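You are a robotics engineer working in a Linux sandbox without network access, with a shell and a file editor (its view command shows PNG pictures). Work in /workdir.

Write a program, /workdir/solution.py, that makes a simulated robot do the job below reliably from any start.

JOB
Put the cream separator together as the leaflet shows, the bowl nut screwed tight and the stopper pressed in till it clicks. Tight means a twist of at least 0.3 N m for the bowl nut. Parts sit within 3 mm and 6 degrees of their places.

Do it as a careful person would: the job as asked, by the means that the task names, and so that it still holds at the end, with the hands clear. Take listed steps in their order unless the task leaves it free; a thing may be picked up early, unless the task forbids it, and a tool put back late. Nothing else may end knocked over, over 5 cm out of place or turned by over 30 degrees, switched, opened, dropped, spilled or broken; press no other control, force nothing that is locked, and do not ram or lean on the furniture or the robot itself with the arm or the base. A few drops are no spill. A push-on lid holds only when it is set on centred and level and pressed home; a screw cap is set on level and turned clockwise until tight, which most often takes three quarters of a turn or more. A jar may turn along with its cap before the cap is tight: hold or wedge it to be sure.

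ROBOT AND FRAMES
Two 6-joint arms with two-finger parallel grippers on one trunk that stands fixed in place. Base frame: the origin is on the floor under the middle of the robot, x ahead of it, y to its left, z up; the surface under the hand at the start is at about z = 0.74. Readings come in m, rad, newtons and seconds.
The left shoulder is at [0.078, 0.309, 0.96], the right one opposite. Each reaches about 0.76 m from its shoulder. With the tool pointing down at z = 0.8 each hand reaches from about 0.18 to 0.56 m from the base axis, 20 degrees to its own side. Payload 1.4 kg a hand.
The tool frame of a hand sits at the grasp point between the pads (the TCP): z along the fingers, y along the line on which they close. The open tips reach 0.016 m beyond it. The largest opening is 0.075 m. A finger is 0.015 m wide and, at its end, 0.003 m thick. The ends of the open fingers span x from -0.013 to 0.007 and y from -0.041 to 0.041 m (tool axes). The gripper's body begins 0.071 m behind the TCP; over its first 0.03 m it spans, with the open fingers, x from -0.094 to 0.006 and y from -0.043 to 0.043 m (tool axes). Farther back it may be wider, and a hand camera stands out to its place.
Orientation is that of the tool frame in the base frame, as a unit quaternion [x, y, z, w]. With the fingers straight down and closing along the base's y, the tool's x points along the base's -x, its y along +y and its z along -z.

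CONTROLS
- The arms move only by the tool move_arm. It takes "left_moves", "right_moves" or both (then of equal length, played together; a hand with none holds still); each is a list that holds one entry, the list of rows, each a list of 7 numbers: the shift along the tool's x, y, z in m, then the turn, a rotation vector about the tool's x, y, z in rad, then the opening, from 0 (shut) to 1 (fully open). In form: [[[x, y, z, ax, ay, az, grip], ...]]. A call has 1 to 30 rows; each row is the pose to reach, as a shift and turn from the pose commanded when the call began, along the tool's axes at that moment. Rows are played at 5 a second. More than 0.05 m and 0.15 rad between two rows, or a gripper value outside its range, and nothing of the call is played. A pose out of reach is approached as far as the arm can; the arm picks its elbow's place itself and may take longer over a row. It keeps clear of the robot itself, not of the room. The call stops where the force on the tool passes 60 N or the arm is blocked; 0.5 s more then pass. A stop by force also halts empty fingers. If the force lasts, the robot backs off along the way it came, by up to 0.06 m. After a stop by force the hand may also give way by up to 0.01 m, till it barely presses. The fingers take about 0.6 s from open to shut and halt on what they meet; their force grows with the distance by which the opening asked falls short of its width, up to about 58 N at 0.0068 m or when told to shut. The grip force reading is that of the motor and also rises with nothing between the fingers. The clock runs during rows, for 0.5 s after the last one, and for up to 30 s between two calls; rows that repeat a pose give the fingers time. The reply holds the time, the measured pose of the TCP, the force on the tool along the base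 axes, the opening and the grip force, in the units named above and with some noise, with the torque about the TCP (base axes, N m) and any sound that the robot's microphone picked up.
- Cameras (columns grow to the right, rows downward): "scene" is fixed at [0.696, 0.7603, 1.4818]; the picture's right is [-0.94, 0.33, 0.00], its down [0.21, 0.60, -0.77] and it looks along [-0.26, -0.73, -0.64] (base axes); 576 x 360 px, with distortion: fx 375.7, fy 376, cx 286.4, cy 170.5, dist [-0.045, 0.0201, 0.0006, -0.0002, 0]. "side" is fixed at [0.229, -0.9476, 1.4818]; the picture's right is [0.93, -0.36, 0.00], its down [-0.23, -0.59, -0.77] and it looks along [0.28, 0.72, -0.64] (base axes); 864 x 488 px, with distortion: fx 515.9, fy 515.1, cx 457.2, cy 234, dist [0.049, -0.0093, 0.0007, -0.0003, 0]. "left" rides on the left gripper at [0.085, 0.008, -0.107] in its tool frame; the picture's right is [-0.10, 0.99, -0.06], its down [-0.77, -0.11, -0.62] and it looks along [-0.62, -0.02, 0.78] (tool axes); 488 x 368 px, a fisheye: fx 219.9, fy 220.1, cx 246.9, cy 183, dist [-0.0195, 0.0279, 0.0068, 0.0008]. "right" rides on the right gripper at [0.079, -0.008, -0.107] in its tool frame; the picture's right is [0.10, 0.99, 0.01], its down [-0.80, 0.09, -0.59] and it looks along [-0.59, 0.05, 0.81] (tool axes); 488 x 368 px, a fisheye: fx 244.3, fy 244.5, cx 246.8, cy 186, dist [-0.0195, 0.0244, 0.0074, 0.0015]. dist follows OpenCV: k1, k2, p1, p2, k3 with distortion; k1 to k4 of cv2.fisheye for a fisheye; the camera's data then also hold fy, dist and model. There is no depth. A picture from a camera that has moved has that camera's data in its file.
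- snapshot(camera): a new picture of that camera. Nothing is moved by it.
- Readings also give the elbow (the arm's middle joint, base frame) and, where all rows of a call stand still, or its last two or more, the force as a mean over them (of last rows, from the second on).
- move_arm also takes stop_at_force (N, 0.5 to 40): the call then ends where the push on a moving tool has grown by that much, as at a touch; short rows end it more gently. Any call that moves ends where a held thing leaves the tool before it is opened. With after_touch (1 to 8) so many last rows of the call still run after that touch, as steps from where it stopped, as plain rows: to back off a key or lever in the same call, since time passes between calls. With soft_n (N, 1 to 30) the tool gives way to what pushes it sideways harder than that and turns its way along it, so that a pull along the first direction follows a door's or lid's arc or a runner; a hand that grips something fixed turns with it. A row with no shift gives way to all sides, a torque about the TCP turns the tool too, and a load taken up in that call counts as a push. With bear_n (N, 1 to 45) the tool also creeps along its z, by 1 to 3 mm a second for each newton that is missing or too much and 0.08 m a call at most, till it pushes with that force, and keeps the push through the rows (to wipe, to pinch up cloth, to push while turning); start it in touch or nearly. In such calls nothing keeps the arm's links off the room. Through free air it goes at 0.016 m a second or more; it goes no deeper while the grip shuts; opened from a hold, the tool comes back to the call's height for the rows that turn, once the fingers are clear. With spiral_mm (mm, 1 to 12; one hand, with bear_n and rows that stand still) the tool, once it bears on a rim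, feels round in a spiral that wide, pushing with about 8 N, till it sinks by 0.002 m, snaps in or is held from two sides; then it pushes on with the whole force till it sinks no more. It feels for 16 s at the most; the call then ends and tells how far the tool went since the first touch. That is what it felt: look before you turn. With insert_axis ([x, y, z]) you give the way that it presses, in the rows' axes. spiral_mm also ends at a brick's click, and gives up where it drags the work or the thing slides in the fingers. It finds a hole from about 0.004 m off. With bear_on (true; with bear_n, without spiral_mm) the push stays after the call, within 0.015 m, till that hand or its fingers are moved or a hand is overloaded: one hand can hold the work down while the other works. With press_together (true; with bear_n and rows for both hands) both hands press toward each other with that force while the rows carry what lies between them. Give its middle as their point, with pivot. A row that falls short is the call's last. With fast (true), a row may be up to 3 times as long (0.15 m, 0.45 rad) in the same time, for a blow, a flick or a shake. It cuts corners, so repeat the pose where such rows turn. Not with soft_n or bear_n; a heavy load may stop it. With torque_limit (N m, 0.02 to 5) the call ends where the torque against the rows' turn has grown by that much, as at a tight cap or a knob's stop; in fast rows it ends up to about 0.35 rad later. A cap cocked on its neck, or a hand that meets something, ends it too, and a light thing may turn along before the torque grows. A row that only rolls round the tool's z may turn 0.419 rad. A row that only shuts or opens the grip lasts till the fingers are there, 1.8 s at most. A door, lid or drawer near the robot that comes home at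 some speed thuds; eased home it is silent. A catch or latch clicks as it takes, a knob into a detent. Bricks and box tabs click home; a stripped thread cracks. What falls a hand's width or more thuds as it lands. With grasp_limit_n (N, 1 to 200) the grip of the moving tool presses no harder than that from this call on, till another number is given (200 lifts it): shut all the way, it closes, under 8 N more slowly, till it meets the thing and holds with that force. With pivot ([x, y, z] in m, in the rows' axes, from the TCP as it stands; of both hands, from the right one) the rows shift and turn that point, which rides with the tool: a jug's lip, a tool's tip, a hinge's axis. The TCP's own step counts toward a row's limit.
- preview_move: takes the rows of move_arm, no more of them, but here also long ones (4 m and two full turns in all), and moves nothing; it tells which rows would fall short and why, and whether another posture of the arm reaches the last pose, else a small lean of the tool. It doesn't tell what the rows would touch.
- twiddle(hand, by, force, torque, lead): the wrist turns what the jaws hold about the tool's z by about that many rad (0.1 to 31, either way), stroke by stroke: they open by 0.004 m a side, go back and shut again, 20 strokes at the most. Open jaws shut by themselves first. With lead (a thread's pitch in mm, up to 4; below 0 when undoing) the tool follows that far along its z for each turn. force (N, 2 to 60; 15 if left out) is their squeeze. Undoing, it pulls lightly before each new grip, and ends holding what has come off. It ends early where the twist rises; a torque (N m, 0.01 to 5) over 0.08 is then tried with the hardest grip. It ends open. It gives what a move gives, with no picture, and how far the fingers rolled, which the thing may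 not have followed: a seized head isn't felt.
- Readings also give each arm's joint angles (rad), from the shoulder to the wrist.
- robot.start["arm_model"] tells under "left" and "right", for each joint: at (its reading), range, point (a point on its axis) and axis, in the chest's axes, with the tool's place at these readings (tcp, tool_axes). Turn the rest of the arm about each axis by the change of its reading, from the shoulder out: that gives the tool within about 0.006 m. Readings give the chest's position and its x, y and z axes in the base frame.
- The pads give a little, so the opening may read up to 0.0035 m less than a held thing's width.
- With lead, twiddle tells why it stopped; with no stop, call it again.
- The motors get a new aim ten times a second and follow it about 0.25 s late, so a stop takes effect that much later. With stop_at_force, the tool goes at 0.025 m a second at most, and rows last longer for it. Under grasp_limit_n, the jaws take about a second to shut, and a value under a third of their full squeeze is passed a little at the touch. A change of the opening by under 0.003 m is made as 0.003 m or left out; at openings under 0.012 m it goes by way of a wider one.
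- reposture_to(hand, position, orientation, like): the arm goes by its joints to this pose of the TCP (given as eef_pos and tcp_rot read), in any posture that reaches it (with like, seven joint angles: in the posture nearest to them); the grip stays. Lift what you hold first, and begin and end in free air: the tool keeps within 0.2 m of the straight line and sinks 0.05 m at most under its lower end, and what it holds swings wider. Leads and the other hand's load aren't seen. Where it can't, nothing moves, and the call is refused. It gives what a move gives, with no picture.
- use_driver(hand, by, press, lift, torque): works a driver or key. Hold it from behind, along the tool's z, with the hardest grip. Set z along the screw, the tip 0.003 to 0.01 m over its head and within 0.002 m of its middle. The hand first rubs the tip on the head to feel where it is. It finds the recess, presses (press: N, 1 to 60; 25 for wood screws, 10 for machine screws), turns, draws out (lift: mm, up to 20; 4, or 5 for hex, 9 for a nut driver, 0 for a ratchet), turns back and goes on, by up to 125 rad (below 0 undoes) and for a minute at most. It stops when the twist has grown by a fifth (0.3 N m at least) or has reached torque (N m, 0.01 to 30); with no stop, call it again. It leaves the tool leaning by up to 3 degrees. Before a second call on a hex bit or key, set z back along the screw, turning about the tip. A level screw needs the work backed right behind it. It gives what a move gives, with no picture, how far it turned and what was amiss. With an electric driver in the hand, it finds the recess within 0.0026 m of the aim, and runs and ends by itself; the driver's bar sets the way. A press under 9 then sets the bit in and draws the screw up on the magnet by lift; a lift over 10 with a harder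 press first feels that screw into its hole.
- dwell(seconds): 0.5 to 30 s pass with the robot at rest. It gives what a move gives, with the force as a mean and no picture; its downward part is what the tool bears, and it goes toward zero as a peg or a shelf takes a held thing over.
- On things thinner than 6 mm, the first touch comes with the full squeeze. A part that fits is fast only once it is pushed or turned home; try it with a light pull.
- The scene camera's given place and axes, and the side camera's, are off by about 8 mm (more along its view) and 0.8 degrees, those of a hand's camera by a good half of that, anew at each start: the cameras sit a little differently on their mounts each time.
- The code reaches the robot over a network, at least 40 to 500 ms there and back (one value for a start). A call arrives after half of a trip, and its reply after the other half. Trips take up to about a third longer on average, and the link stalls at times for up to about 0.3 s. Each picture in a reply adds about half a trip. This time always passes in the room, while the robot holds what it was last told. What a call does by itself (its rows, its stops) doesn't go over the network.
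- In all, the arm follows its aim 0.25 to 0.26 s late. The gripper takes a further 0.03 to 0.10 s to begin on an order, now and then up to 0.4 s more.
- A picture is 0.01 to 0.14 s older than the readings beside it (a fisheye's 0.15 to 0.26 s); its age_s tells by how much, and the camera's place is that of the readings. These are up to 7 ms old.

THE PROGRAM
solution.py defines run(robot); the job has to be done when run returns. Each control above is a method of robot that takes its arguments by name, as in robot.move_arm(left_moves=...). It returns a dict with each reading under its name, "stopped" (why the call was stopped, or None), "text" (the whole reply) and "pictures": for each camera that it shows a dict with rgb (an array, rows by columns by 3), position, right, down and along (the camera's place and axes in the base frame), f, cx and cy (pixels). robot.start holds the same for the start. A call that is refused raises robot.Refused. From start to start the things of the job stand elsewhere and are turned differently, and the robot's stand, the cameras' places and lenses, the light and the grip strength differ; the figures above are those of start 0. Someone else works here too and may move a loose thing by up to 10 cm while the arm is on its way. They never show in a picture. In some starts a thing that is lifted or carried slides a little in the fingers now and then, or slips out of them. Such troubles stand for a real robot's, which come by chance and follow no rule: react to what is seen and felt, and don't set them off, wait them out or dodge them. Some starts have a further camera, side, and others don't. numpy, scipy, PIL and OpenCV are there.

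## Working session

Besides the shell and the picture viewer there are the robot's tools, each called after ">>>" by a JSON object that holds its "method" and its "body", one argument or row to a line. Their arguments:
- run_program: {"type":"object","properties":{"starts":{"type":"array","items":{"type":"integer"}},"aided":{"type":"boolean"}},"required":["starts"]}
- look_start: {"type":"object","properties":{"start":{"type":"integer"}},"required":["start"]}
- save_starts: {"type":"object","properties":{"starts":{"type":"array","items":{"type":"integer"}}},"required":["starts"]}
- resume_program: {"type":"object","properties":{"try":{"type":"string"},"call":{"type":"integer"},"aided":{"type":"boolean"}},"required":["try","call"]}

Start 0 reads:
clock: 0.0
left_eef_pos: [0.2792, 0.4383, 1.0149]
left_tcp_rot: [0.0, 1.0, 0.006, 0.0]
left_contact_force: [0.3, -0.4, -0.3]
left_torque: [-0.03, 0.04, 0.01]
left_grip_width: 0.0749
left_finger_force: 0.0
left_joint angles: [-0.478, 0.098, 0.0, 1.585, 1.454, 1.583, -0.478]
left_elbow: [0.1012, 0.3211, 1.223]
right_eef_pos: [0.2983, -0.1532, 1.0168]
right_tcp_rot: [0.001, 1.0, 0.003, 0.004]
right_contact_force: [-0.3, -0.2, -0.6]
right_torque: [-0.01, 0.0, -0.04]
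right_grip_width: 0.0749
right_finger_force: 0.1
right_joint angles: [0.48, 0.178, 0.0, 1.484, 1.473, 1.569, 0.48]
right_elbow: [0.119, -0.2688, 1.2201]
chest position: [-0.0, 0.0001, 0.9599]
chest axes: [[1.0, -0.0005, 0.0], [0.0005, 1.0, 0.0], [0.0, 0.0, 1.0]]
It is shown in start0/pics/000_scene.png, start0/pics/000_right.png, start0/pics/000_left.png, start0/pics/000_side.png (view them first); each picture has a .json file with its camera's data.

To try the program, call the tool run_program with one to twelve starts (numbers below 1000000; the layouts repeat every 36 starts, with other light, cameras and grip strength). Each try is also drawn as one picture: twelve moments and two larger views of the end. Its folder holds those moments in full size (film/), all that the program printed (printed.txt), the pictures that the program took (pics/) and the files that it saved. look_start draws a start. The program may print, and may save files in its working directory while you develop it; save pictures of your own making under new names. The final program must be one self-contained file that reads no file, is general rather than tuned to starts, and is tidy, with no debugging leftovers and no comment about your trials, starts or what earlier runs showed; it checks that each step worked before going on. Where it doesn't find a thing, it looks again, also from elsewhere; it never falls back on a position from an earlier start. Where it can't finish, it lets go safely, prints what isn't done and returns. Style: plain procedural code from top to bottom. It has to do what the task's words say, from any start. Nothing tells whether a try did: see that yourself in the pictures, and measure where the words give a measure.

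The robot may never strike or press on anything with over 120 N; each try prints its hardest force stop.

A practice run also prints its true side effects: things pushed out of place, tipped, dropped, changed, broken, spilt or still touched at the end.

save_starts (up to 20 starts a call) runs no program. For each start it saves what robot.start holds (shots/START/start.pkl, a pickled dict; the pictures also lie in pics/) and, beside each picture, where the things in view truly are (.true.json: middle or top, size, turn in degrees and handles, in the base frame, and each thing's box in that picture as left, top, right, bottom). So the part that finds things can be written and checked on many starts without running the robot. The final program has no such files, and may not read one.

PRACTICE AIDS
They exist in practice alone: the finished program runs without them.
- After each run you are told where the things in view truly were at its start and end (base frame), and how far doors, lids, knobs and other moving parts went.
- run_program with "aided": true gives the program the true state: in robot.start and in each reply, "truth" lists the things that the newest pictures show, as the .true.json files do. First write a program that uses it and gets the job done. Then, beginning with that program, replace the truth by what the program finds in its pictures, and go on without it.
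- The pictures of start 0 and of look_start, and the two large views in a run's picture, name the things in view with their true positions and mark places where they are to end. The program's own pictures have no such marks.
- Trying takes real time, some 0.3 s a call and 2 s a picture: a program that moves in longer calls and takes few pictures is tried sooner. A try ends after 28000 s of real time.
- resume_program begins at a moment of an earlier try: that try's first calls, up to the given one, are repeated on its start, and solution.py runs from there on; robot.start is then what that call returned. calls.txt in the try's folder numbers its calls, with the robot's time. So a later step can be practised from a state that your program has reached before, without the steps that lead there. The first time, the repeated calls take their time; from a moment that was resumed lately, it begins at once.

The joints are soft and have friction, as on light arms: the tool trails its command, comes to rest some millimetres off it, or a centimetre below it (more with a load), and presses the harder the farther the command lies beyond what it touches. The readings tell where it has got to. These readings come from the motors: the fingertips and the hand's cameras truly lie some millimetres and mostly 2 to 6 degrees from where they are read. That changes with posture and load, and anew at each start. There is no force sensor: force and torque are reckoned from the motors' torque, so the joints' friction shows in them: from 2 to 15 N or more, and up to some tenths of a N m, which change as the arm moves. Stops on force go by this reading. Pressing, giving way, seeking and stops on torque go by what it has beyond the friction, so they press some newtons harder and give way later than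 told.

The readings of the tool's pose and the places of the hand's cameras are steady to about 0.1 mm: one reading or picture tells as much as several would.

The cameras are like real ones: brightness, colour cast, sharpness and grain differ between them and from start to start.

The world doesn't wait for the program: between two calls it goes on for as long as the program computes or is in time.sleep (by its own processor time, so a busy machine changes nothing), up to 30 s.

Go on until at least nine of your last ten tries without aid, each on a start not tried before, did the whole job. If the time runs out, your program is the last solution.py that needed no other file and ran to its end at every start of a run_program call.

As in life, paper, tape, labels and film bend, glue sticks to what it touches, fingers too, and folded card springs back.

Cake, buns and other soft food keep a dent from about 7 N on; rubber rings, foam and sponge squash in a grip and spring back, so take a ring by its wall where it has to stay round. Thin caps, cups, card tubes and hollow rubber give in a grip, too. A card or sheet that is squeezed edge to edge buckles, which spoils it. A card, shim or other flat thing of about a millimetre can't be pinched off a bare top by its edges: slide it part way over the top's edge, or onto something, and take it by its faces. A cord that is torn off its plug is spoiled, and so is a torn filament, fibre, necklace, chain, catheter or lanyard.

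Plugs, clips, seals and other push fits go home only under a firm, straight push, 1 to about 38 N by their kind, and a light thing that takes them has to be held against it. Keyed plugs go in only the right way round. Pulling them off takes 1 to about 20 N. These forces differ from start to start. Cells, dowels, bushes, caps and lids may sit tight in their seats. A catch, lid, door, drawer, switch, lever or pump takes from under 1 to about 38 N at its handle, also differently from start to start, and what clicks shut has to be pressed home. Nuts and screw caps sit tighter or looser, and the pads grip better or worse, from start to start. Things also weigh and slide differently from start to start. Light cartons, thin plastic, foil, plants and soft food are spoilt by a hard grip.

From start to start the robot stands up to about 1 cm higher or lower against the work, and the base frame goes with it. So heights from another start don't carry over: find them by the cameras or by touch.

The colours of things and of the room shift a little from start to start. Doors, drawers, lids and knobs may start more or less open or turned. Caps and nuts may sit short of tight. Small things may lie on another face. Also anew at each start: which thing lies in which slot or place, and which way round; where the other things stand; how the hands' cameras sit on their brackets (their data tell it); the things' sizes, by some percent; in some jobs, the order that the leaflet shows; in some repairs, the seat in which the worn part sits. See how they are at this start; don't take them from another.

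```bash
cd /workdir && ls -laR . | head -50 && for f in start0/pics/*.json; do echo $f; cat $f; echo; done; nproc; free -g; python3 -V; pip list 2>/dev/null
```

```text
.:
total 16
drwxr-xr-x  4 agent agent 4096 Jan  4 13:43 .
drwxr-xr-x 22 root  root  4096 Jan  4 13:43 ..
drwxr-xr-x  2 agent agent 4096 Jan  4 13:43 pics
drwxr-xr-x  3 agent agent 4096 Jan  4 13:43 start0

./pics:
total 8
drwxr-xr-x 2 agent agent 4096 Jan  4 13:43 .
drwxr-xr-x 4 agent agent 4096 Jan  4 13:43 ..

./start0:
total 12
drwxr-xr-x 3 agent agent 4096 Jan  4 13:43 .
drwxr-xr-x 4 agent agent 4096 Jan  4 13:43 ..
drwxr-xr-x 2 agent agent 4096 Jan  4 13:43 pics

./start0/pics:
total 1596
drwxr-xr-x 2 agent agent   4096 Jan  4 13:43 .
drwxr-xr-x 3 agent agent   4096 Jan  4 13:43 ..
-rw-r--r-- 1 agent agent    273 Jan  1  1970 000_left.json
-rw-r--r-- 1 agent agent 317765 Jan  1  1970 000_left.png
-rw-r--r-- 1 agent agent    275 Jan  1  1970 000_right.json
-rw-r--r-- 1 agent agent 273237 Jan  1  1970 000_right.png
-rw-r--r-- 1 agent agent    275 Jan  1  1970 000_scene.json
-rw-r--r-- 1 agent agent 344703 Jan  1  1970 000_scene.png
-rw-r--r-- 1 agent agent    275 Jan  1  1970 000_side.json
-rw-r--r-- 1 agent agent 663634 Jan  1  1970 000_side.png
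start0/pics/000_left.json
{"position": [0.1938, 0.4462, 1.1216], "right": [0.0944, 0.9931, 0.0704], "down": [0.7742, -0.1177, 0.6219], "along": [0.6258, -0.0042, -0.78], "f": 219.9, "cx": 246.9, "cy": 183.0, "fy": 220.1, "dist": [-0.0195, 0.0279, 0.0068, 0.0008], "model": "fisheye", "age_s": 0.197}
start0/pics/000_right.json
{"position": [0.219, -0.1622, 1.1233], "right": [-0.1029, 0.9947, -0.0031], "down": [0.7968, 0.0843, 0.5985], "along": [0.5955, 0.0591, -0.8012], "f": 244.3, "cx": 246.8, "cy": 186.0, "fy": 244.5, "dist": [-0.0195, 0.0244, 0.0074, 0.0015], "model": "fisheye", "age_s": 0.185}
start0/pics/000_scene.json
{"position": [0.696, 0.7603, 1.4818], "right": [-0.9434, 0.3316, 0.0], "down": [0.2115, 0.6016, -0.7703], "along": [-0.2554, -0.7267, -0.6377], "f": 375.7, "cx": 286.4, "cy": 170.5, "fy": 376.0, "dist": [-0.045, 0.0201, 0.0006, -0.0002, 0], "model": "radial", "age_s": 0.061}
start0/pics/000_side.json
{"position": [0.229, -0.9476, 1.4818], "right": [0.932, -0.3624, 0.0], "down": [-0.2311, -0.5945, -0.7702], "along": [0.2791, 0.7178, -0.6378], "f": 515.9, "cx": 457.2, "cy": 234.0, "fy": 515.1, "dist": [0.049, -0.0093, 0.0007, -0.0003, 0], "model": "radial", "age_s": 0.064}
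2
               total        used        free      shared  buff/cache   available
Mem:               3           0           3           0           0           3
Swap:              0           0           0
Python 3.13.15
```

View /workdir/start0/pics/000_scene.png

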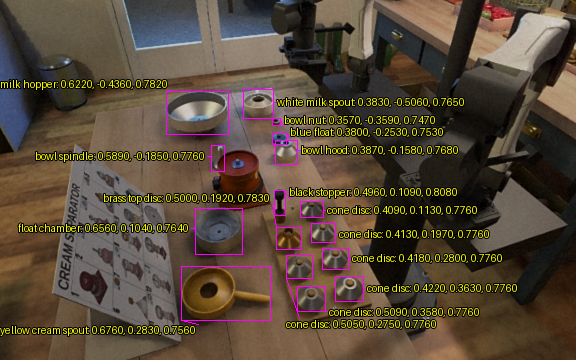

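View /workdir/start0/pics/000_side.png

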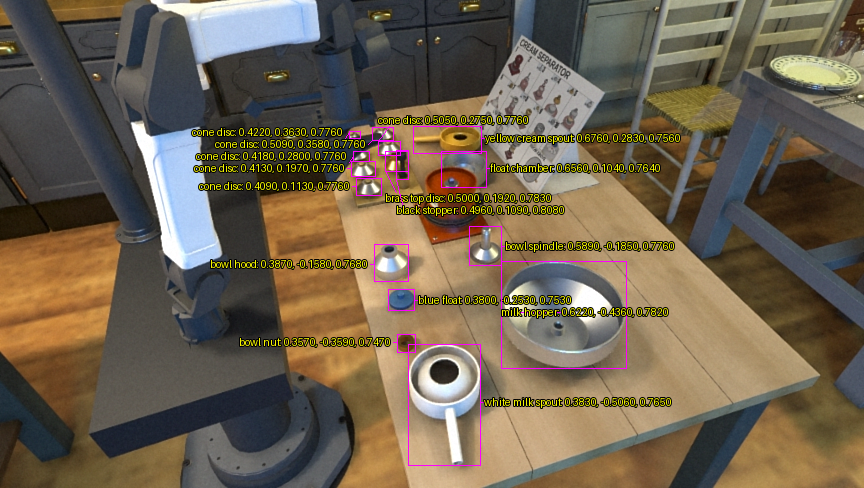

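View /workdir/start0/pics/000_right.png

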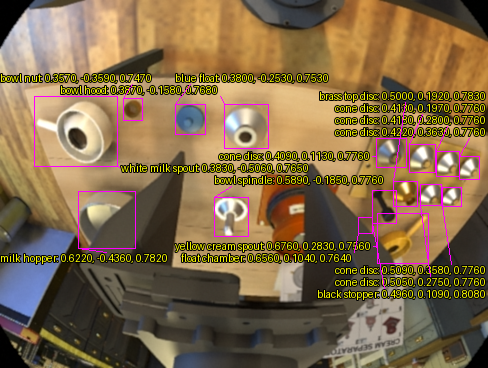

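View /workdir/start0/pics/000_left.png

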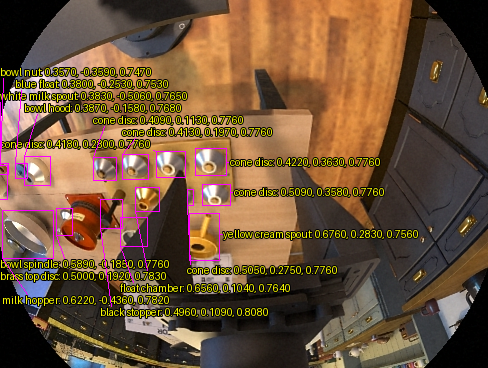

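>>> {"method": "save_starts", "body": {
  "starts": [0,1,2,3,4,5,6,7,8,9,10,11,12,13,14,15,16,17,18,19]
}}

```text
shots/0: start.pkl, pics/000_scene.true.json, pics/000_right.true.json, pics/000_left.true.json, pics/000_side.true.json
shots/1: start.pkl, pics/000_scene.true.json, pics/000_right.true.json, pics/000_left.true.json, pics/000_side.true.json
shots/2: start.pkl, pics/000_scene.true.json, pics/000_right.true.json, pics/000_left.true.json, pics/000_side.true.json
shots/3: start.pkl, pics/000_scene.true.json, pics/000_right.true.json, pics/000_left.true.json, pics/000_side.true.json
shots/4: start.pkl, pics/000_scene.true.json, pics/000_right.true.json, pics/000_left.true.json, pics/000_side.true.json
shots/5: start.pkl, pics/000_scene.true.json, pics/000_right.true.json, pics/000_left.true.json, pics/000_side.true.json
shots/6: start.pkl, pics/000_scene.true.json, pics/000_right.true.json, pics/000_left.true.json, pics/000_side.true.json
shots/7: start.pkl, pics/000_scene.true.json, pics/000_right.true.json, pics/000_left.true.json, pics/000_side.true.json
shots/8: start.pkl, pics/000_scene.true.json, pics/000_right.true.json, pics/000_left.true.json, pics/000_side.true.json
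shots/9: start.pkl, pics/000_scene.true.json, pics/000_right.true.json, pics/000_left.true.json, pics/000_side.true.json
shots/10: start.pkl, pics/000_scene.true.json, pics/000_right.true.json, pics/000_left.true.json, pics/000_side.true.json
shots/11: start.pkl, pics/000_scene.true.json, pics/000_right.true.json, pics/000_left.true.json, pics/000_side.true.json
shots/12: start.pkl, pics/000_scene.true.json, pics/000_right.true.json, pics/000_left.true.json, pics/000_side.true.json
shots/13: start.pkl, pics/000_scene.true.json, pics/000_right.true.json, pics/000_left.true.json, pics/000_side.true.json
shots/14: start.pkl, pics/000_scene.true.json, pics/000_right.true.json, pics/000_left.true.json, pics/000_side.true.json
shots/15: start.pkl, pics/000_scene.true.json, pics/000_right.true.json, pics/000_left.true.json, pics/000_side.true.json
shots/16: start.pkl, pics/000_scene.true.json, pics/000_right.true.json, pics/000_left.true.json, pics/000_side.true.json
shots/17: start.pkl, pics/000_scene.true.json, pics/000_right.true.json, pics/000_left.true.json, pics/000_side.true.json
shots/18: start.pkl, pics/000_scene.true.json, pics/000_right.true.json, pics/000_left.true.json, pics/000_side.true.json
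shots/19: start.pkl, pics/000_scene.true.json, pics/000_right.true.json, pics/000_left.true.json, pics/000_side.true.json
```

>>> {"method": "look_start", "body": {
  "start": 1
}}

```text
clock: 0.0
left_eef_pos: [0.3049, 0.1332, 0.9953]
left_tcp_rot: [0.001, 1.0, -0.002, -0.002]
left_contact_force: [0.5, -0.2, 0.3]
left_torque: [-0.01, -0.01, -0.02]
left_grip_width: 0.0749
left_finger_force: 0.0
left_joint angles: [0.522, 0.239, 0.0, 1.497, 1.407, 1.566, 0.52]
left_elbow: [0.1309, 0.2592, 1.2171]
right_eef_pos: [0.3099, -0.1226, 0.9945]
right_tcp_rot: [-0.003, 1.0, -0.004, -0.002]
right_contact_force: [0.8, -0.3, 0.3]
right_torque: [-0.01, 0.01, 0.02]
right_grip_width: 0.0749
right_finger_force: 0.1
right_joint angles: [0.546, 0.283, 0.0, 1.443, 1.422, 1.576, 0.541]
right_elbow: [0.1399, -0.2511, 1.2139]
chest position: [-0.0001, 0.0, 0.9599]
chest axes: [[1.0, 0.0004, 0.0], [-0.0004, 1.0, 0.0], [0.0, 0.0, 1.0]]
pictures: runs/002_start1/pics/000_scene.png, runs/002_start1/pics/000_right.png, runs/002_start1/pics/000_left.png, runs/002_start1/pics/000_side.png
```

>>> {"method": "save_starts", "body": {
  "starts": [20,21,22,23,24,25,26,27,28,29,30,31,32,33,34,35]
}}

```text
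shots/20: start.pkl, pics/000_scene.true.json, pics/000_right.true.json, pics/000_left.true.json, pics/000_side.true.json
shots/21: start.pkl, pics/000_scene.true.json, pics/000_right.true.json, pics/000_left.true.json, pics/000_side.true.json
shots/22: start.pkl, pics/000_scene.true.json, pics/000_right.true.json, pics/000_left.true.json, pics/000_side.true.json
shots/23: start.pkl, pics/000_scene.true.json, pics/000_right.true.json, pics/000_left.true.json, pics/000_side.true.json
shots/24: start.pkl, pics/000_scene.true.json, pics/000_right.true.json, pics/000_left.true.json, pics/000_side.true.json
shots/25: start.pkl, pics/000_scene.true.json, pics/000_right.true.json, pics/000_left.true.json, pics/000_side.true.json
shots/26: start.pkl, pics/000_scene.true.json, pics/000_right.true.json, pics/000_left.true.json, pics/000_side.true.json
shots/27: start.pkl, pics/000_scene.true.json, pics/000_right.true.json, pics/000_left.true.json, pics/000_side.true.json
shots/28: start.pkl, pics/000_scene.true.json, pics/000_right.true.json, pics/000_left.true.json, pics/000_side.true.json
shots/29: start.pkl, pics/000_scene.true.json, pics/000_right.true.json, pics/000_left.true.json, pics/000_side.true.json
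shots/30: start.pkl, pics/000_scene.true.json, pics/000_right.true.json, pics/000_left.true.json, pics/000_side.true.json
shots/31: start.pkl, pics/000_scene.true.json, pics/000_right.true.json, pics/000_left.true.json, pics/000_side.true.json
shots/32: start.pkl, pics/000_scene.true.json, pics/000_right.true.json, pics/000_left.true.json, pics/000_side.true.json
shots/33: start.pkl, pics/000_scene.true.json, pics/000_right.true.json, pics/000_left.true.json, pics/000_side.true.json
shots/34: start.pkl, pics/000_scene.true.json, pics/000_right.true.json, pics/000_left.true.json, pics/000_side.true.json
shots/35: start.pkl, pics/000_scene.true.json, pics/000_right.true.json, pics/000_left.true.json, pics/000_side.true.json
```

```bash
cd /workdir && ls -la shots/0 shots/0/pics && cat shots/0/pics/000_scene.true.json && python3 -c "
import pickle
d=pickle.load(open('shots/0/start.pkl','rb'))
for k,v in d.items():
    if k=='pictures':
        for c,p in v.items(): print(c,{a:(b if a!='rgb' else b.shape) for a,b in p.items()})
    else: print(k,':',v)
"; python3 -c "
import cv2, scipy, numpy, PIL
print(cv2.__version__, scipy.__version__, numpy.__version__, PIL.__version__)
import importlib
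for m in ['torch','sklearn','matplotlib','numba','mujoco','jax','skimage']:
    try: importlib.import_module(m); print(m,'ok')
    except Exception as e: print(m,'no')
"; which gcc g++ cc clang; lscpu | head -40
```

```text
shots/0:
total 2916
drwxr-xr-x  3 agent agent    4096 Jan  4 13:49 .
drwxr-xr-x 38 agent agent    4096 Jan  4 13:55 ..
drwxr-xr-x  2 agent agent    4096 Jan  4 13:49 pics
-rw-r--r--  1 agent agent 2969983 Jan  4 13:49 start.pkl

shots/0/pics:
total 1572
drwxr-xr-x 2 agent agent   4096 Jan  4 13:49 .
drwxr-xr-x 3 agent agent   4096 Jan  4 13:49 ..
-rw-r--r-- 1 agent agent    273 Jan  1  1970 000_left.json
-rw-r--r-- 1 agent agent 304506 Jan  1  1970 000_left.png
-rw-r--r-- 1 agent agent   2753 Jan  1  1970 000_left.true.json
-rw-r--r-- 1 agent agent    275 Jan  1  1970 000_right.json
-rw-r--r-- 1 agent agent 251035 Jan  1  1970 000_right.png
-rw-r--r-- 1 agent agent   2764 Jan  1  1970 000_right.true.json
-rw-r--r-- 1 agent agent    275 Jan  1  1970 000_scene.json
-rw-r--r-- 1 agent agent 333669 Jan  1  1970 000_scene.png
-rw-r--r-- 1 agent agent   2766 Jan  1  1970 000_scene.true.json
-rw-r--r-- 1 agent agent    275 Jan  1  1970 000_side.json
-rw-r--r-- 1 agent agent 671227 Jan  1  1970 000_side.png
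-rw-r--r-- 1 agent agent   2768 Jan  1  1970 000_side.true.json
{"time_s": 0.0, "things": [{"name": "bowl spindle", "centre": [0.589, -0.185, 0.776], "size": [0.071, 0.071, 0.071], "yaw": 28.0, "tilt": 0, "foot_top_z": [0.74, 0.811], "box": [211, 145, 224, 171]}, {"name": "cone disc", "centre": [0.422, 0.363, 0.776], "size": [0.06, 0.06, 0.018], "yaw": -93.0, "tilt": 0, "foot_top_z": [0.767, 0.785], "box": [335, 276, 363, 301]}, {"name": "cone disc", "centre": [0.418, 0.28, 0.776], "size": [0.06, 0.06, 0.018], "yaw": -93.0, "tilt": 0, "foot_top_z": [0.767, 0.785], "box": [322, 248, 348, 269]}, {"name": "cone disc", "centre": [0.413, 0.197, 0.776], "size": [0.06, 0.06, 0.018], "yaw": -93.0, "tilt": 0, "foot_top_z": [0.767, 0.785], "box": [311, 223, 335, 242]}, {"name": "cone disc", "centre": [0.409, 0.113, 0.776], "size": [0.06, 0.06, 0.018], "yaw": -93.0, "tilt": 0, "foot_top_z": [0.767, 0.785], "box": [300, 201, 323, 217]}, {"name": "cone disc", "centre": [0.509, 0.358, 0.776], "size": [0.06, 0.06, 0.018], "yaw": -93.0, "tilt": 0, "foot_top_z": [0.767, 0.785], "box": [297, 286, 325, 311]}, {"name": "cone disc", "centre": [0.505, 0.275, 0.776], "size": [0.06, 0.06, 0.018], "yaw": -93.0, "tilt": 0, "foot_top_z": [0.767, 0.785], "box": [286, 255, 312, 278]}, {"name": "brass top disc", "centre": [0.5, 0.192, 0.783], "size": [0.06, 0.06, 0.031], "yaw": -93.0, "tilt": 0, "foot_top_z": [0.767, 0.799], "box": [276, 227, 301, 249]}, {"name": "bowl hood", "centre": [0.387, -0.158, 0.768], "size": [0.07, 0.07, 0.055], "yaw": 151.0, "tilt": 0, "foot_top_z": [0.74, 0.795], "box": [275, 140, 297, 164]}, {"name": "white milk spout", "centre": [0.383, -0.506, 0.765], "size": [0.19, 0.114, 0.05], "yaw": -102.0, "tilt": 0, "foot_top_z": [0.74, 0.79], "box": [243, 89, 273, 118]}, {"name":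 "yellow cream spout", "centre": [0.676, 0.283, 0.756], "size": [0.191, 0.114, 0.031], "yaw": 155.0, "tilt": 0, "foot_top_z": [0.74, 0.771], "box": [181, 266, 270, 320]}, {"name": "float chamber", "centre": [0.656, 0.104, 0.764], "size": [0.114, 0.114, 0.048], "yaw": -96.0, "tilt": 0, "foot_top_z": [0.74, 0.788], "box": [195, 208, 242, 254]}, {"name": "blue float", "centre": [0.38, -0.253, 0.753], "size": [0.05, 0.05, 0.025], "yaw": 158.0, "tilt": 0, "foot_top_z": [0.74, 0.765], "box": [272, 133, 286, 144]}, {"name": "milk hopper", "centre": [0.622, -0.436, 0.782], "size": [0.208, 0.208, 0.084], "yaw": 134.0, "tilt": 0, "foot_top_z": [0.74, 0.824], "box": [166, 91, 228, 134]}, {"name": "bowl nut", "centre": [0.357, -0.359, 0.747], "size": [0.03, 0.03, 0.012], "yaw": 138.0, "tilt": 0, "foot_top_z": [0.74, 0.753], "box": [272, 118, 280, 125]}, {"name": "black stopper", "centre": [0.496, 0.109, 0.808], "size": [0.025, 0.025, 0.086], "yaw": -93.0, "tilt": 0, "foot_top_z": [0.765, 0.851], "box": [274, 190, 285, 215]}]}stopped : None
text : clock: 0.0
left_eef_pos: [0.2792, 0.4383, 1.0149]
left_tcp_rot: [0.0, 1.0, 0.006, 0.0]
left_contact_force: [0.3, -0.4, -0.3]
left_torque: [-0.03, 0.04, 0.01]
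left_grip_width: 0.0749
left_finger_force: 0.0
left_joint angles: [-0.478, 0.098, 0.0, 1.585, 1.454, 1.583, -0.478]
left_elbow: [0.1012, 0.3211, 1.223]
right_eef_pos: [0.2983, -0.1532, 1.0168]
right_tcp_rot: [0.001, 1.0, 0.003, 0.004]
right_contact_force: [-0.3, -0.2, -0.6]
right_torque: [-0.01, 0.0, -0.04]
right_grip_width: 0.0749
right_finger_force: 0.1
right_joint angles: [0.48, 0.178, 0.0, 1.484, 1.473, 1.569, 0.48]
right_elbow: [0.119, -0.2688, 1.2201]
chest position: [-0.0, 0.0001, 0.9599]
chest axes: [[1.0, -0.0005, 0.0], [0.0005, 1.0, 0.0], [0.0, 0.0, 1.0]]
clock : 0.0
left_eef_pos : [0.2792, 0.4383, 1.0149]
left_tcp_rot : [0.0, 1.0, 0.006, 0.0]
left_contact_force : [0.3, -0.4, -0.3]
left_torque : [-0.03, 0.04, 0.01]
left_grip_width : 0.0749
left_finger_force : 0.0
left_joint angles : [-0.478, 0.098, 0.0, 1.585, 1.454, 1.583, -0.478]
left_elbow : [0.1012, 0.3211, 1.223]
right_eef_pos : [0.2983, -0.1532, 1.0168]
right_tcp_rot : [0.001, 1.0, 0.003, 0.004]
right_contact_force : [-0.3, -0.2, -0.6]
right_torque : [-0.01, 0.0, -0.04]
right_grip_width : 0.0749
right_finger_force : 0.1
right_joint angles : [0.48, 0.178, 0.0, 1.484, 1.473, 1.569, 0.48]
right_elbow : [0.119, -0.2688, 1.2201]
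chest position : [-0.0, 0.0001, 0.9599]
chest axes : [[1.0, -0.0005, 0.0], [0.0005, 1.0, 0.0], [0.0, 0.0, 1.0]]
scene {'position': array([0.696 , 0.7603, 1.4818]), 'right': array([-0.9434,  0.3316,  0.    ]), 'down': array([ 0.2115,  0.6016, -0.7703]), 'along': array([-0.2554, -0.7267, -0.6377]), 'f': 375.7, 'cx': 286.4, 'cy': 170.5, 'fy': 376.0, 'dist': array([-0.045 ,  0.0201,  0.0006, -0.0002,  0.    ]), 'model': 'radial', 'age_s': 0.061, 'rgb': (360, 576, 3)}
right {'position': array([ 0.219 , -0.1622,  1.1233]), 'right': array([-0.1029,  0.9947, -0.0031]), 'down': array([0.7968, 0.0843, 0.5985]), 'along': array([ 0.5955,  0.0591, -0.8012]), 'f': 244.3, 'cx': 246.8, 'cy': 186.0, 'fy': 244.5, 'dist': array([-0.0195,  0.0244,  0.0074,  0.0015]), 'model': 'fisheye', 'age_s': 0.185, 'rgb': (368, 488, 3)}
left {'position': array([0.1938, 0.4462, 1.1216]), 'right': array([0.0944, 0.9931, 0.0704]), 'down': array([ 0.7742, -0.1177,  0.6219]), 'along': array([ 0.6258, -0.0042, -0.78  ]), 'f': 219.9, 'cx': 246.9, 'cy': 183.0, 'fy': 220.1, 'dist': array([-0.0195,  0.0279,  0.0068,  0.0008]), 'model': 'fisheye', 'age_s': 0.197, 'rgb': (368, 488, 3)}
side {'position': array([ 0.229 , -0.9476,  1.4818]), 'right': array([ 0.932 , -0.3624,  0.    ]), 'down': array([-0.2311, -0.5945, -0.7702]), 'along': array([ 0.2791,  0.7178, -0.6378]), 'f': 515.9, 'cx': 457.2, 'cy': 234.0, 'fy': 515.1, 'dist': array([ 0.049 , -0.0093,  0.0007, -0.0003,  0.    ]), 'model': 'radial', 'age_s': 0.064, 'rgb': (488, 864, 3)}
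arm_model : {'left': {'at': [-0.47909, 0.09704, 0.0, 1.58528, 1.45368, 1.58249, -0.47839], 'range': [[-2.58309, 3.01942], [-1.53589, 2.05949], [0.0, 0.0], [0.03491, 3.05433], [-1.53589, 1.53589], [0.03491, 3.10669], [-2.05949, 2.05949]], 'point': [[0.06, 0.3, -0.0409], [0.0778, 0.3092, 0.0], [0.0778, 0.3092, 0.0], [0.1005, 0.321, 0.2628], [0.3225, 0.4363, 0.2951], [0.3579, 0.4547, 0.2213], [0.3228, 0.437, 0.1858]], 'axis': [[0.0, 0.0, -1.0], [-0.4609, 0.8874, 0.0], [0.0, 0.0, 0.0], [-0.4609, 0.8874, 0.0], [-0.4609, 0.8874, 0.0], [0.8874, 0.4609, 0.0056], [0.0004, -0.0129, 0.9999]], 'slides': [False, False, False, False, False, False, False], 'tcp': [0.2788, 0.4386, 0.0549], 'tool_axes': [[-1.0, -0.0006, 0.0004], [-0.0006, 0.9999, 0.0129], [-0.0004, 0.0129, -0.9999]]}, 'right': {'at': [0.47909, 0.17872, 0.0, 1.48266, 1.47219, 1.56923, 0.47962], 'range': [[-2.58309, 3.01942], [-1.53589, 2.05949], [0.0, 0.0], [0.03491, 3.05433], [-1.53589, 1.53589], [0.03491, 3.10669], [-2.05949, 2.05949]], 'point': [[0.06, -0.3, -0.0409], [0.0777, -0.2908, 0.0], [0.0777, -0.2908, 0.0], [0.1194, -0.2691, 0.2598], [0.3407, -0.1541, 0.2974], [0.3763, -0.1357, 0.2237], [0.3415, -0.1537, 0.1881]], 'axis': [[0.0, 0.0, 1.0], [-0.461, 0.8874, 0.0], [0.0, 0.0, 0.0], [-0.461, 0.8874, 0.0], [-0.461, 0.8874, 0.0], [-0.8874, -0.461, -0.0078], [0.0063, 0.005, -1.0]], 'slides': [False, False, False, False, False, False, False], 'tcp': [0.2983, -0.153, 0.0568], 'tool_axes': [[-1.0, 0.0006, -0.0063], [0.0005, 1.0, 0.005], [0.0063, 0.005, -1.0]]}}
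4.12.0 1.16.1 2.3.5 12.3.0
torch no
sklearn no
matplotlib no
numba no
mujoco ok
jax no
skimage nowhich: no gcc in (/usr/local/sbin:/usr/local/bin:/usr/sbin:/usr/bin:/sbin:/bin)
which: no g++ in (/usr/local/sbin:/usr/local/bin:/usr/sbin:/usr/bin:/sbin:/bin)
which: no cc in (/usr/local/sbin:/usr/local/bin:/usr/sbin:/usr/bin:/sbin:/bin)
which: no clang in (/usr/local/sbin:/usr/local/bin:/usr/sbin:/usr/bin:/sbin:/bin)
bash: lscpu: command not found
```

```bash
cd /workdir && mkdir -p dev && cat > dev/lay.py <<'E'
import json,glob,pickle,numpy as np
for s in range(36):
    d=pickle.load(open(f'shots/{s}/start.pkl','rb'))
    th={}
    best=[]
    for f in glob.glob(f'shots/{s}/pics/*.true.json'):
        t=json.load(open(f))['things']
        if len(t)>len(best): best=t
    print('==',s,list(d['pictures']),[p['rgb'].shape[:2] for p in d['pictures'].values()],d['left_eef_pos'],d['right_eef_pos'],d['pictures']['scene']['position'],len(best))
    if s<6:
      for t in best:
        print('   ',t['name'],t['centre'],t['size'],t['yaw'],t['tilt'],t['foot_top_z'],{k:v for k,v in t.items() if k not in('name','centre','size','yaw','tilt','foot_top_z','box')})
E
python3 dev/lay.py
python3 -c "
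from PIL import Image
im=Image.open('shots/0/pics/000_side.png').crop((330,20,680,480)).resize((1050,1380),Image.LANCZOS); im.save('pics/a.png')
im=Image.open('shots/0/pics/000_scene.png').crop((40,80,400,360)).resize((1440,1120),Image.LANCZOS); im.save('pics/b.png')
"
```

```text
== 0 ['scene', 'right', 'left', 'side'] [(360, 576), (368, 488), (368, 488), (488, 864)] [0.2792, 0.4383, 1.0149] [0.2983, -0.1532, 1.0168] [0.696  0.7603 1.4818] 16
    bowl spindle [0.589, -0.185, 0.776] [0.071, 0.071, 0.071] 28.0 0 [0.74, 0.811] {}
    cone disc [0.422, 0.363, 0.776] [0.06, 0.06, 0.018] -93.0 0 [0.767, 0.785] {}
    cone disc [0.418, 0.28, 0.776] [0.06, 0.06, 0.018] -93.0 0 [0.767, 0.785] {}
    cone disc [0.413, 0.197, 0.776] [0.06, 0.06, 0.018] -93.0 0 [0.767, 0.785] {}
    cone disc [0.409, 0.113, 0.776] [0.06, 0.06, 0.018] -93.0 0 [0.767, 0.785] {}
    cone disc [0.509, 0.358, 0.776] [0.06, 0.06, 0.018] -93.0 0 [0.767, 0.785] {}
    cone disc [0.505, 0.275, 0.776] [0.06, 0.06, 0.018] -93.0 0 [0.767, 0.785] {}
    brass top disc [0.5, 0.192, 0.783] [0.06, 0.06, 0.031] -93.0 0 [0.767, 0.799] {}
    bowl hood [0.387, -0.158, 0.768] [0.07, 0.07, 0.055] 151.0 0 [0.74, 0.795] {}
    white milk spout [0.383, -0.506, 0.765] [0.19, 0.114, 0.05] -102.0 0 [0.74, 0.79] {}
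    yellow cream spout [0.676, 0.283, 0.756] [0.191, 0.114, 0.031] 155.0 0 [0.74, 0.771] {}
    float chamber [0.656, 0.104, 0.764] [0.114, 0.114, 0.048] -96.0 0 [0.74, 0.788] {}
    blue float [0.38, -0.253, 0.753] [0.05, 0.05, 0.025] 158.0 0 [0.74, 0.765] {}
    milk hopper [0.622, -0.436, 0.782] [0.208, 0.208, 0.084] 134.0 0 [0.74, 0.824] {}
    bowl nut [0.357, -0.359, 0.747] [0.03, 0.03, 0.012] 138.0 0 [0.74, 0.753] {}
    black stopper [0.496, 0.109, 0.808] [0.025, 0.025, 0.086] -93.0 0 [0.765, 0.851] {}
== 1 ['scene', 'right', 'left', 'side'] [(360, 576), (368, 488), (368, 488), (488, 864)] [0.3049, 0.1332, 0.9953] [0.3099, -0.1226, 0.9945] [0.1028 1.0693 1.6256] 16
    bowl spindle [0.297, -0.041, 0.764] [0.063, 0.063, 0.063] -8.0 0 [0.733, 0.796] {}
    cone disc [0.345, 0.277, 0.765] [0.054, 0.054, 0.016] -93.0 0 [0.757, 0.773] {}
    cone disc [0.341, 0.203, 0.765] [0.054, 0.054, 0.016] -93.0 0 [0.757, 0.773] {}
    cone disc [0.337, 0.129, 0.765] [0.054, 0.054, 0.016] -93.0 0 [0.757, 0.773] {}
    cone disc [0.333, 0.055, 0.765] [0.054, 0.054, 0.016] -93.0 0 [0.757, 0.773] {}
    cone disc [0.423, 0.272, 0.765] [0.054, 0.054, 0.016] -93.0 0 [0.757, 0.773] {}
    cone disc [0.419, 0.198, 0.765] [0.054, 0.054, 0.016] -93.0 0 [0.757, 0.773] {}
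    brass top disc [0.414, 0.125, 0.771] [0.054, 0.054, 0.028] -93.0 0 [0.757, 0.785] {}
    bowl hood [0.385, -0.256, 0.757] [0.062, 0.062, 0.049] -154.0 0 [0.733, 0.782] {}
    white milk spout [0.597, 0.319, 0.755] [0.169, 0.102, 0.044] 2.0 0 [0.733, 0.777] {}
    yellow cream spout [0.326, -0.429, 0.747] [0.17, 0.102, 0.028] 71.0 0 [0.733, 0.761] {}
    float chamber [0.577, 0.045, 0.754] [0.102, 0.102, 0.043] -113.0 0 [0.733, 0.775] {}
    blue float [0.576, -0.292, 0.744] [0.044, 0.044, 0.022] 22.0 0 [0.733, 0.755] {}
    milk hopper [0.553, -0.461, 0.77] [0.185, 0.185, 0.075] 180.0 0 [0.733, 0.808] {}
    bowl nut [0.298, -0.192, 0.738] [0.027, 0.027, 0.011] 138.0 0 [0.733, 0.744] {}
    black stopper [0.41, 0.051, 0.793] [0.022, 0.022, 0.077] -93.0 0 [0.755, 0.832] {}
== 2 ['scene', 'right', 'left', 'side'] [(360, 576), (368, 488), (368, 488), (488, 864)] [0.2644, 0.0683, 1.024] [0.2965, -0.151, 1.0234] [ 0.7323 -0.6196  1.7337] 16
    bowl spindle [0.398, -0.255, 0.785] [0.07, 0.07, 0.07] 171.0 0 [0.75, 0.82] {}
    cone disc [0.324, 0.331, 0.785] [0.06, 0.06, 0.018] -92.0 0 [0.776, 0.794] {}
    cone disc [0.322, 0.249, 0.785] [0.06, 0.06, 0.018] -92.0 0 [0.776, 0.794] {}
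    cone disc [0.319, 0.166, 0.785] [0.06, 0.06, 0.018] -92.0 0 [0.776, 0.794] {}
    cone disc [0.317, 0.083, 0.785] [0.06, 0.06, 0.018] -92.0 0 [0.776, 0.794] {}
    cone disc [0.411, 0.329, 0.785] [0.06, 0.06, 0.018] -92.0 0 [0.776, 0.794] {}
    cone disc [0.408, 0.246, 0.785] [0.06, 0.06, 0.018] -92.0 0 [0.776, 0.794] {}
    brass top disc [0.406, 0.164, 0.792] [0.06, 0.06, 0.031] -92.0 0 [0.776, 0.807] {}
    bowl hood [0.324, -0.171, 0.777] [0.069, 0.069, 0.055] -10.0 0 [0.749, 0.804] {}
    white milk spout [0.316, -0.398, 0.774] [0.189, 0.114, 0.05] 105.0 0 [0.75, 0.799] {}
    yellow cream spout [0.589, 0.185, 0.765] [0.189, 0.114, 0.031] 63.0 0 [0.75, 0.78] {}
    float chamber [0.625, -0.114, 0.773] [0.114, 0.114, 0.048] -76.0 0 [0.75, 0.797] {}
    blue float [0.511, -0.211, 0.762] [0.05, 0.05, 0.025] 71.0 0 [0.749, 0.774] {}
    milk hopper [0.572, -0.434, 0.791] [0.207, 0.207, 0.084] 3.0 0 [0.75, 0.833] {}
    bowl nut [0.374, -0.033, 0.756] [0.03, 0.03, 0.012] 70.0 0 [0.75, 0.762] {}
    black stopper [0.404, 0.081, 0.817] [0.025, 0.025, 0.086] -92.0 0 [0.774, 0.86] {}
== 3 ['scene', 'right', 'left', 'side'] [(360, 576), (368, 488), (368, 488), (488, 864)] [0.2848, 0.1749, 1.0236] [0.308, -0.2986, 1.0228] [0.8005 0.5524 1.6069] 16
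    bowl spindle [0.357, -0.136, 0.783] [0.071, 0.071, 0.071] 57.0 0 [0.747, 0.819] {}
    cone disc [0.302, 0.41, 0.784] [0.061, 0.061, 0.018] -96.0 0 [0.775, 0.792] {}
    cone disc [0.293, 0.327, 0.784] [0.061, 0.061, 0.018] -96.0 0 [0.775, 0.792] {}
    cone disc [0.285, 0.244, 0.784] [0.061, 0.061, 0.018] -96.0 0 [0.775, 0.792] {}
    cone disc [0.276, 0.16, 0.784] [0.061, 0.061, 0.018] -96.0 0 [0.775, 0.792] {}
    cone disc [0.39, 0.401, 0.784] [0.061, 0.061, 0.018] -96.0 0 [0.775, 0.792] {}
    cone disc [0.381, 0.318, 0.784] [0.061, 0.061, 0.018] -96.0 0 [0.775, 0.792] {}
    brass top disc [0.372, 0.234, 0.79] [0.061, 0.061, 0.032] -96.0 0 [0.775, 0.806] {}
    bowl hood [0.385, -0.218, 0.775] [0.07, 0.07, 0.056] 140.0 0 [0.747, 0.803] {}
    white milk spout [0.237, -0.363, 0.773] [0.192, 0.115, 0.05] -70.0 0 [0.747, 0.798] {}
    yellow cream spout [0.559, 0.357, 0.763] [0.192, 0.115, 0.031] 38.0 0 [0.747, 0.779] {}
    float chamber [0.537, 0.12, 0.772] [0.115, 0.115, 0.048] 63.0 0 [0.747, 0.796] {}
    blue float [0.554, 0.004, 0.76] [0.05, 0.05, 0.025] -130.0 0 [0.747, 0.773] {}
    milk hopper [0.563, -0.259, 0.79] [0.21, 0.21, 0.085] -175.0 0 [0.747, 0.832] {}
    bowl nut [0.234, -0.158, 0.754] [0.03, 0.03, 0.013] 88.0 0 [0.747, 0.76] {}
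    black stopper [0.363, 0.151, 0.816] [0.025, 0.025, 0.087] -96.0 0 [0.772, 0.859] {}
== 4 ['scene', 'right', 'left', 'side'] [(360, 576), (368, 488), (368, 488), (488, 864)] [0.3072, 0.1344, 1.0109] [0.3073, -0.1287, 1.0092] [0.1595 1.0466 1.6723] 16
    bowl spindle [0.335, -0.114, 0.776] [0.065, 0.065, 0.065] 152.0 0 [0.744, 0.809] {}
    cone disc [0.357, 0.402, 0.777] [0.056, 0.056, 0.016] -92.0 0 [0.768, 0.785] {}
    cone disc [0.355, 0.325, 0.777] [0.056, 0.056, 0.016] -92.0 0 [0.768, 0.785] {}
    cone disc [0.353, 0.248, 0.777] [0.056, 0.056, 0.016] -92.0 0 [0.768, 0.785] {}
    cone disc [0.35, 0.171, 0.777] [0.056, 0.056, 0.016] -92.0 0 [0.768, 0.785] {}
    cone disc [0.438, 0.4, 0.777] [0.056, 0.056, 0.016] -92.0 0 [0.768, 0.785] {}
    cone disc [0.436, 0.323, 0.777] [0.056, 0.056, 0.016] -92.0 0 [0.768, 0.785] {}
    brass top disc [0.433, 0.246, 0.783] [0.056, 0.056, 0.029] -92.0 0 [0.768, 0.797] {}
    bowl hood [0.615, -0.039, 0.769] [0.064, 0.064, 0.051] -93.0 0 [0.744, 0.795] {}
    white milk spout [0.397, -0.428, 0.767] [0.176, 0.106, 0.046] -111.0 0 [0.743, 0.79] {}
    yellow cream spout [0.57, 0.374, 0.758] [0.176, 0.106, 0.029] -50.0 0 [0.743, 0.772] {}
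    float chamber [0.611, 0.149, 0.766] [0.106, 0.106, 0.044] -23.0 0 [0.743, 0.788] {}
    blue float [0.33, -0.039, 0.755] [0.046, 0.046, 0.023] 115.0 0 [0.743, 0.767] {}
    milk hopper [0.666, -0.26, 0.782] [0.192, 0.192, 0.078] 126.0 0 [0.744, 0.821] {}
    bowl nut [0.326, 0.081, 0.749] [0.028, 0.028, 0.012] -17.0 0 [0.743, 0.755] {}
    black stopper [0.431, 0.169, 0.806] [0.023, 0.023, 0.08] -92.0 0 [0.766, 0.846] {}
== 5 ['scene', 'right', 'left', 'side'] [(360, 576), (368, 488), (368, 488), (488, 864)] [0.323, 0.2263, 1.0111] [0.2705, -0.0303, 1.0106] [ 0.9857 -0.3552  1.7644] 16
    bowl spindle [0.337, -0.026, 0.775] [0.068, 0.068, 0.068] 91.0 0 [0.741, 0.809] {}
    cone disc [0.313, 0.341, 0.775] [0.058, 0.058, 0.017] -94.0 0 [0.767, 0.784] {}
    cone disc [0.308, 0.262, 0.775] [0.058, 0.058, 0.017] -94.0 0 [0.767, 0.784] {}
    cone disc [0.302, 0.182, 0.775] [0.058, 0.058, 0.017] -94.0 0 [0.767, 0.784] {}
    cone disc [0.297, 0.103, 0.775] [0.058, 0.058, 0.017] -94.0 0 [0.767, 0.784] {}
    cone disc [0.397, 0.336, 0.775] [0.058, 0.058, 0.017] -94.0 0 [0.767, 0.784] {}
    cone disc [0.391, 0.256, 0.775] [0.058, 0.058, 0.017] -94.0 0 [0.767, 0.784] {}
    brass top disc [0.386, 0.177, 0.782] [0.058, 0.058, 0.03] -94.0 0 [0.767, 0.797] {}
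    bowl hood [0.438, -0.19, 0.767] [0.067, 0.067, 0.053] 35.0 0 [0.741, 0.794] {}
    white milk spout [0.546, 0.351, 0.765] [0.182, 0.109, 0.048] -57.0 0 [0.741, 0.789] {}
    yellow cream spout [0.268, -0.391, 0.756] [0.182, 0.109, 0.03] 123.0 0 [0.741, 0.771] {}
    float chamber [0.538, 0.102, 0.764] [0.109, 0.109, 0.046] 40.0 0 [0.741, 0.787] {}
    blue float [0.597, -0.136, 0.753] [0.048, 0.048, 0.024] -97.0 0 [0.741, 0.765] {}
    milk hopper [0.532, -0.451, 0.781] [0.199, 0.199, 0.081] -156.0 0 [0.741, 0.822] {}
    bowl nut [0.243, -0.186, 0.747] [0.029, 0.029, 0.012] 112.0 0 [0.741, 0.753] {}
    black stopper [0.38, 0.097, 0.806] [0.024, 0.024, 0.083] -94.0 0 [0.765, 0.847] {}
== 6 ['scene', 'right', 'left', 'side'] [(360, 576), (368, 488), (368, 488), (488, 864)] [0.2901, 0.1609, 1.0124] [0.2988, -0.1476, 1.0124] [ 0.5387 -0.7186  1.5425] 16
== 7 ['scene', 'right', 'left', 'side'] [(360, 576), (368, 488), (368, 488), (488, 864)] [0.3053, 0.1321, 1.0064] [0.3029, -0.1401, 1.0048] [0.9622 0.2551 1.6938] 16
== 8 ['scene', 'right', 'left', 'side'] [(360, 576), (368, 488), (368, 488), (488, 864)] [0.2683, 0.4524, 1.0141] [0.2915, -0.1645, 1.0137] [0.3602 0.8083 1.5287] 16
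== 9 ['scene', 'right', 'left', 'side'] [(360, 576), (368, 488), (368, 488), (488, 864)] [0.3001, 0.1454, 1.0051] [0.2656, -0.4552, 1.0039] [ 0.7055 -0.8548  1.4131] 16
== 10 ['scene', 'right', 'left', 'side'] [(360, 576), (368, 488), (368, 488), (488, 864)] [0.3011, 0.1442, 1.0183] [0.2645, -0.4566, 1.0165] [1.053  0.1399 1.6509] 16
== 11 ['scene', 'right', 'left', 'side'] [(360, 576), (368, 488), (368, 488), (488, 864)] [0.2809, 0.1798, 1.002] [0.2564, -0.0937, 1.0019] [0.9855 0.504  1.6412] 16
== 12 ['scene', 'right', 'left', 'side'] [(360, 576), (368, 488), (368, 488), (488, 864)] [0.3022, 0.1408, 1.0055] [0.3017, -0.138, 1.0046] [ 0.0185 -1.2431  1.7415] 16
== 13 ['scene', 'right', 'left', 'side'] [(360, 576), (368, 488), (368, 488), (488, 864)] [0.309, 0.1233, 1.0071] [0.2583, -0.0871, 1.007] [ 0.0117 -0.918   1.45  ] 16
== 14 ['scene', 'right', 'left', 'side'] [(360, 576), (368, 488), (368, 488), (488, 864)] [0.2805, 0.1828, 1.0021] [0.2627, -0.0727, 1.0026] [0.1768 1.0924 1.6388] 16
== 15 ['scene', 'right', 'left', 'side'] [(360, 576), (368, 488), (368, 488), (488, 864)] [0.2615, 0.0804, 1.0107] [0.2795, -0.1831, 1.0104] [ 0.7556 -0.8012  1.5227] 16
== 16 ['scene', 'right', 'left', 'side'] [(360, 576), (368, 488), (368, 488), (488, 864)] [0.2893, 0.1644, 1.0006] [0.2656, -0.0626, 1.0231] [ 0.8298 -0.6914  1.6199] 16
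== 17 ['scene', 'right', 'left', 'side'] [(360, 576), (368, 488), (368, 488), (488, 864)] [0.2542, 0.475, 1.0112] [0.2602, -0.0842, 1.0125] [ 1.2189 -0.0188  1.5016] 16
== 18 ['scene', 'right', 'left', 'side'] [(360, 576), (368, 488), (368, 488), (488, 864)] [0.3197, 0.2323, 1.0154] [0.2653, -0.0646, 1.0145] [ 0.8994 -0.3678  1.855 ] 16
== 19 ['scene', 'right', 'left', 'side'] [(360, 576), (368, 488), (368, 488), (488, 864)] [0.2809, 0.2752, 0.999] [0.2697, -0.0336, 0.9987] [ 0.2259 -0.7369  1.5632] 16
== 20 ['scene', 'right', 'left', 'side'] [(360, 576), (368, 488), (368, 488), (488, 864)] [0.2863, 0.1721, 1.0149] [0.2652, -0.0631, 1.0143] [0.2347 0.7938 1.5173] 16
== 21 ['scene', 'right', 'left', 'side'] [(360, 576), (368, 488), (368, 488), (488, 864)] [0.2629, 0.076, 1.0004] [0.3018, -0.1407, 1.0] [ 0.8762 -0.5915  1.7165] 16
== 22 ['scene', 'right', 'left', 'side'] [(360, 576), (368, 488), (368, 488), (488, 864)] [0.29, 0.2685, 1.0179] [0.3981, -0.2994, 0.8829] [-0.0838  1.2434  2.0841] 16
== 23 ['scene', 'right', 'left', 'side'] [(360, 576), (368, 488), (368, 488), (488, 864)] [0.2837, 0.1743, 1.0127] [0.2628, -0.0712, 1.0136] [0.0311 0.7458 1.4908] 16
== 24 ['scene', 'right', 'left', 'side'] [(360, 576), (368, 488), (368, 488), (488, 864)] [0.3053, 0.1353, 1.0107] [0.2985, -0.1551, 1.0118] [0.8875 0.4804 1.5925] 16
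== 25 ['scene', 'right', 'left', 'side'] [(360, 576), (368, 488), (368, 488), (488, 864)] [0.2882, 0.2686, 1.0041] [0.2675, -0.0505, 1.0045] [0.2302 0.8214 1.5599] 16
== 26 ['scene', 'right', 'left', 'side'] [(360, 576), (368, 488), (368, 488), (488, 864)] [0.2949, 0.156, 1.0006] [0.2548, -0.0989, 1.0279] [ 0.0519 -0.8981  1.5469] 16
== 27 ['scene', 'right', 'left', 'side'] [(360, 576), (368, 488), (368, 488), (488, 864)] [0.2914, 0.1625, 1.0178] [0.263, -0.0696, 1.0175] [0.7662 0.537  1.703 ] 16
== 28 ['scene', 'right', 'left', 'side'] [(360, 576), (368, 488), (368, 488), (488, 864)] [0.3102, 0.244, 1.0036] [0.2727, -0.0108, 1.0025] [ 0.8431 -0.4754  1.6835] 16
== 29 ['scene', 'right', 'left', 'side'] [(360, 576), (368, 488), (368, 488), (488, 864)] [0.2924, 0.1593, 1.0092] [0.254, -0.099, 1.0094] [0.8846 0.4361 1.7743] 16
== 30 ['scene', 'right', 'left', 'side'] [(360, 576), (368, 488), (368, 488), (488, 864)] [0.3048, 0.2512, 1.008] [0.2633, -0.0716, 1.0084] [0.9137 0.6006 1.6016] 16
== 31 ['scene', 'right', 'left', 'side'] [(360, 576), (368, 488), (368, 488), (488, 864)] [0.3014, 0.3978, 0.9949] [0.2951, -0.2616, 0.9979] [0.2782 0.546  1.7647] 16
== 32 ['scene', 'right', 'left', 'side'] [(360, 576), (368, 488), (368, 488), (488, 864)] [0.2607, 0.0826, 0.994] [0.2942, -0.1573, 0.9937] [ 0.8344 -0.4754  1.7188] 16
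== 33 ['scene', 'right', 'left', 'side'] [(360, 576), (368, 488), (368, 488), (488, 864)] [0.3034, 0.2997, 0.9982] [0.2693, -0.0402, 0.9976] [0.1183 0.7832 1.4165] 16
== 34 ['scene', 'right', 'left', 'side'] [(360, 576), (368, 488), (368, 488), (488, 864)] [0.3062, 0.2997, 1.0148] [0.2591, -0.2981, 1.0143] [0.6952 0.3984 1.7482] 16
== 35 ['scene', 'right', 'left', 'side'] [(360, 576), (368, 488), (368, 488), (488, 864)] [0.2892, 0.1656, 1.0228] [0.255, -0.0982, 1.0229] [1.0586 0.2969 1.5395] 16
```

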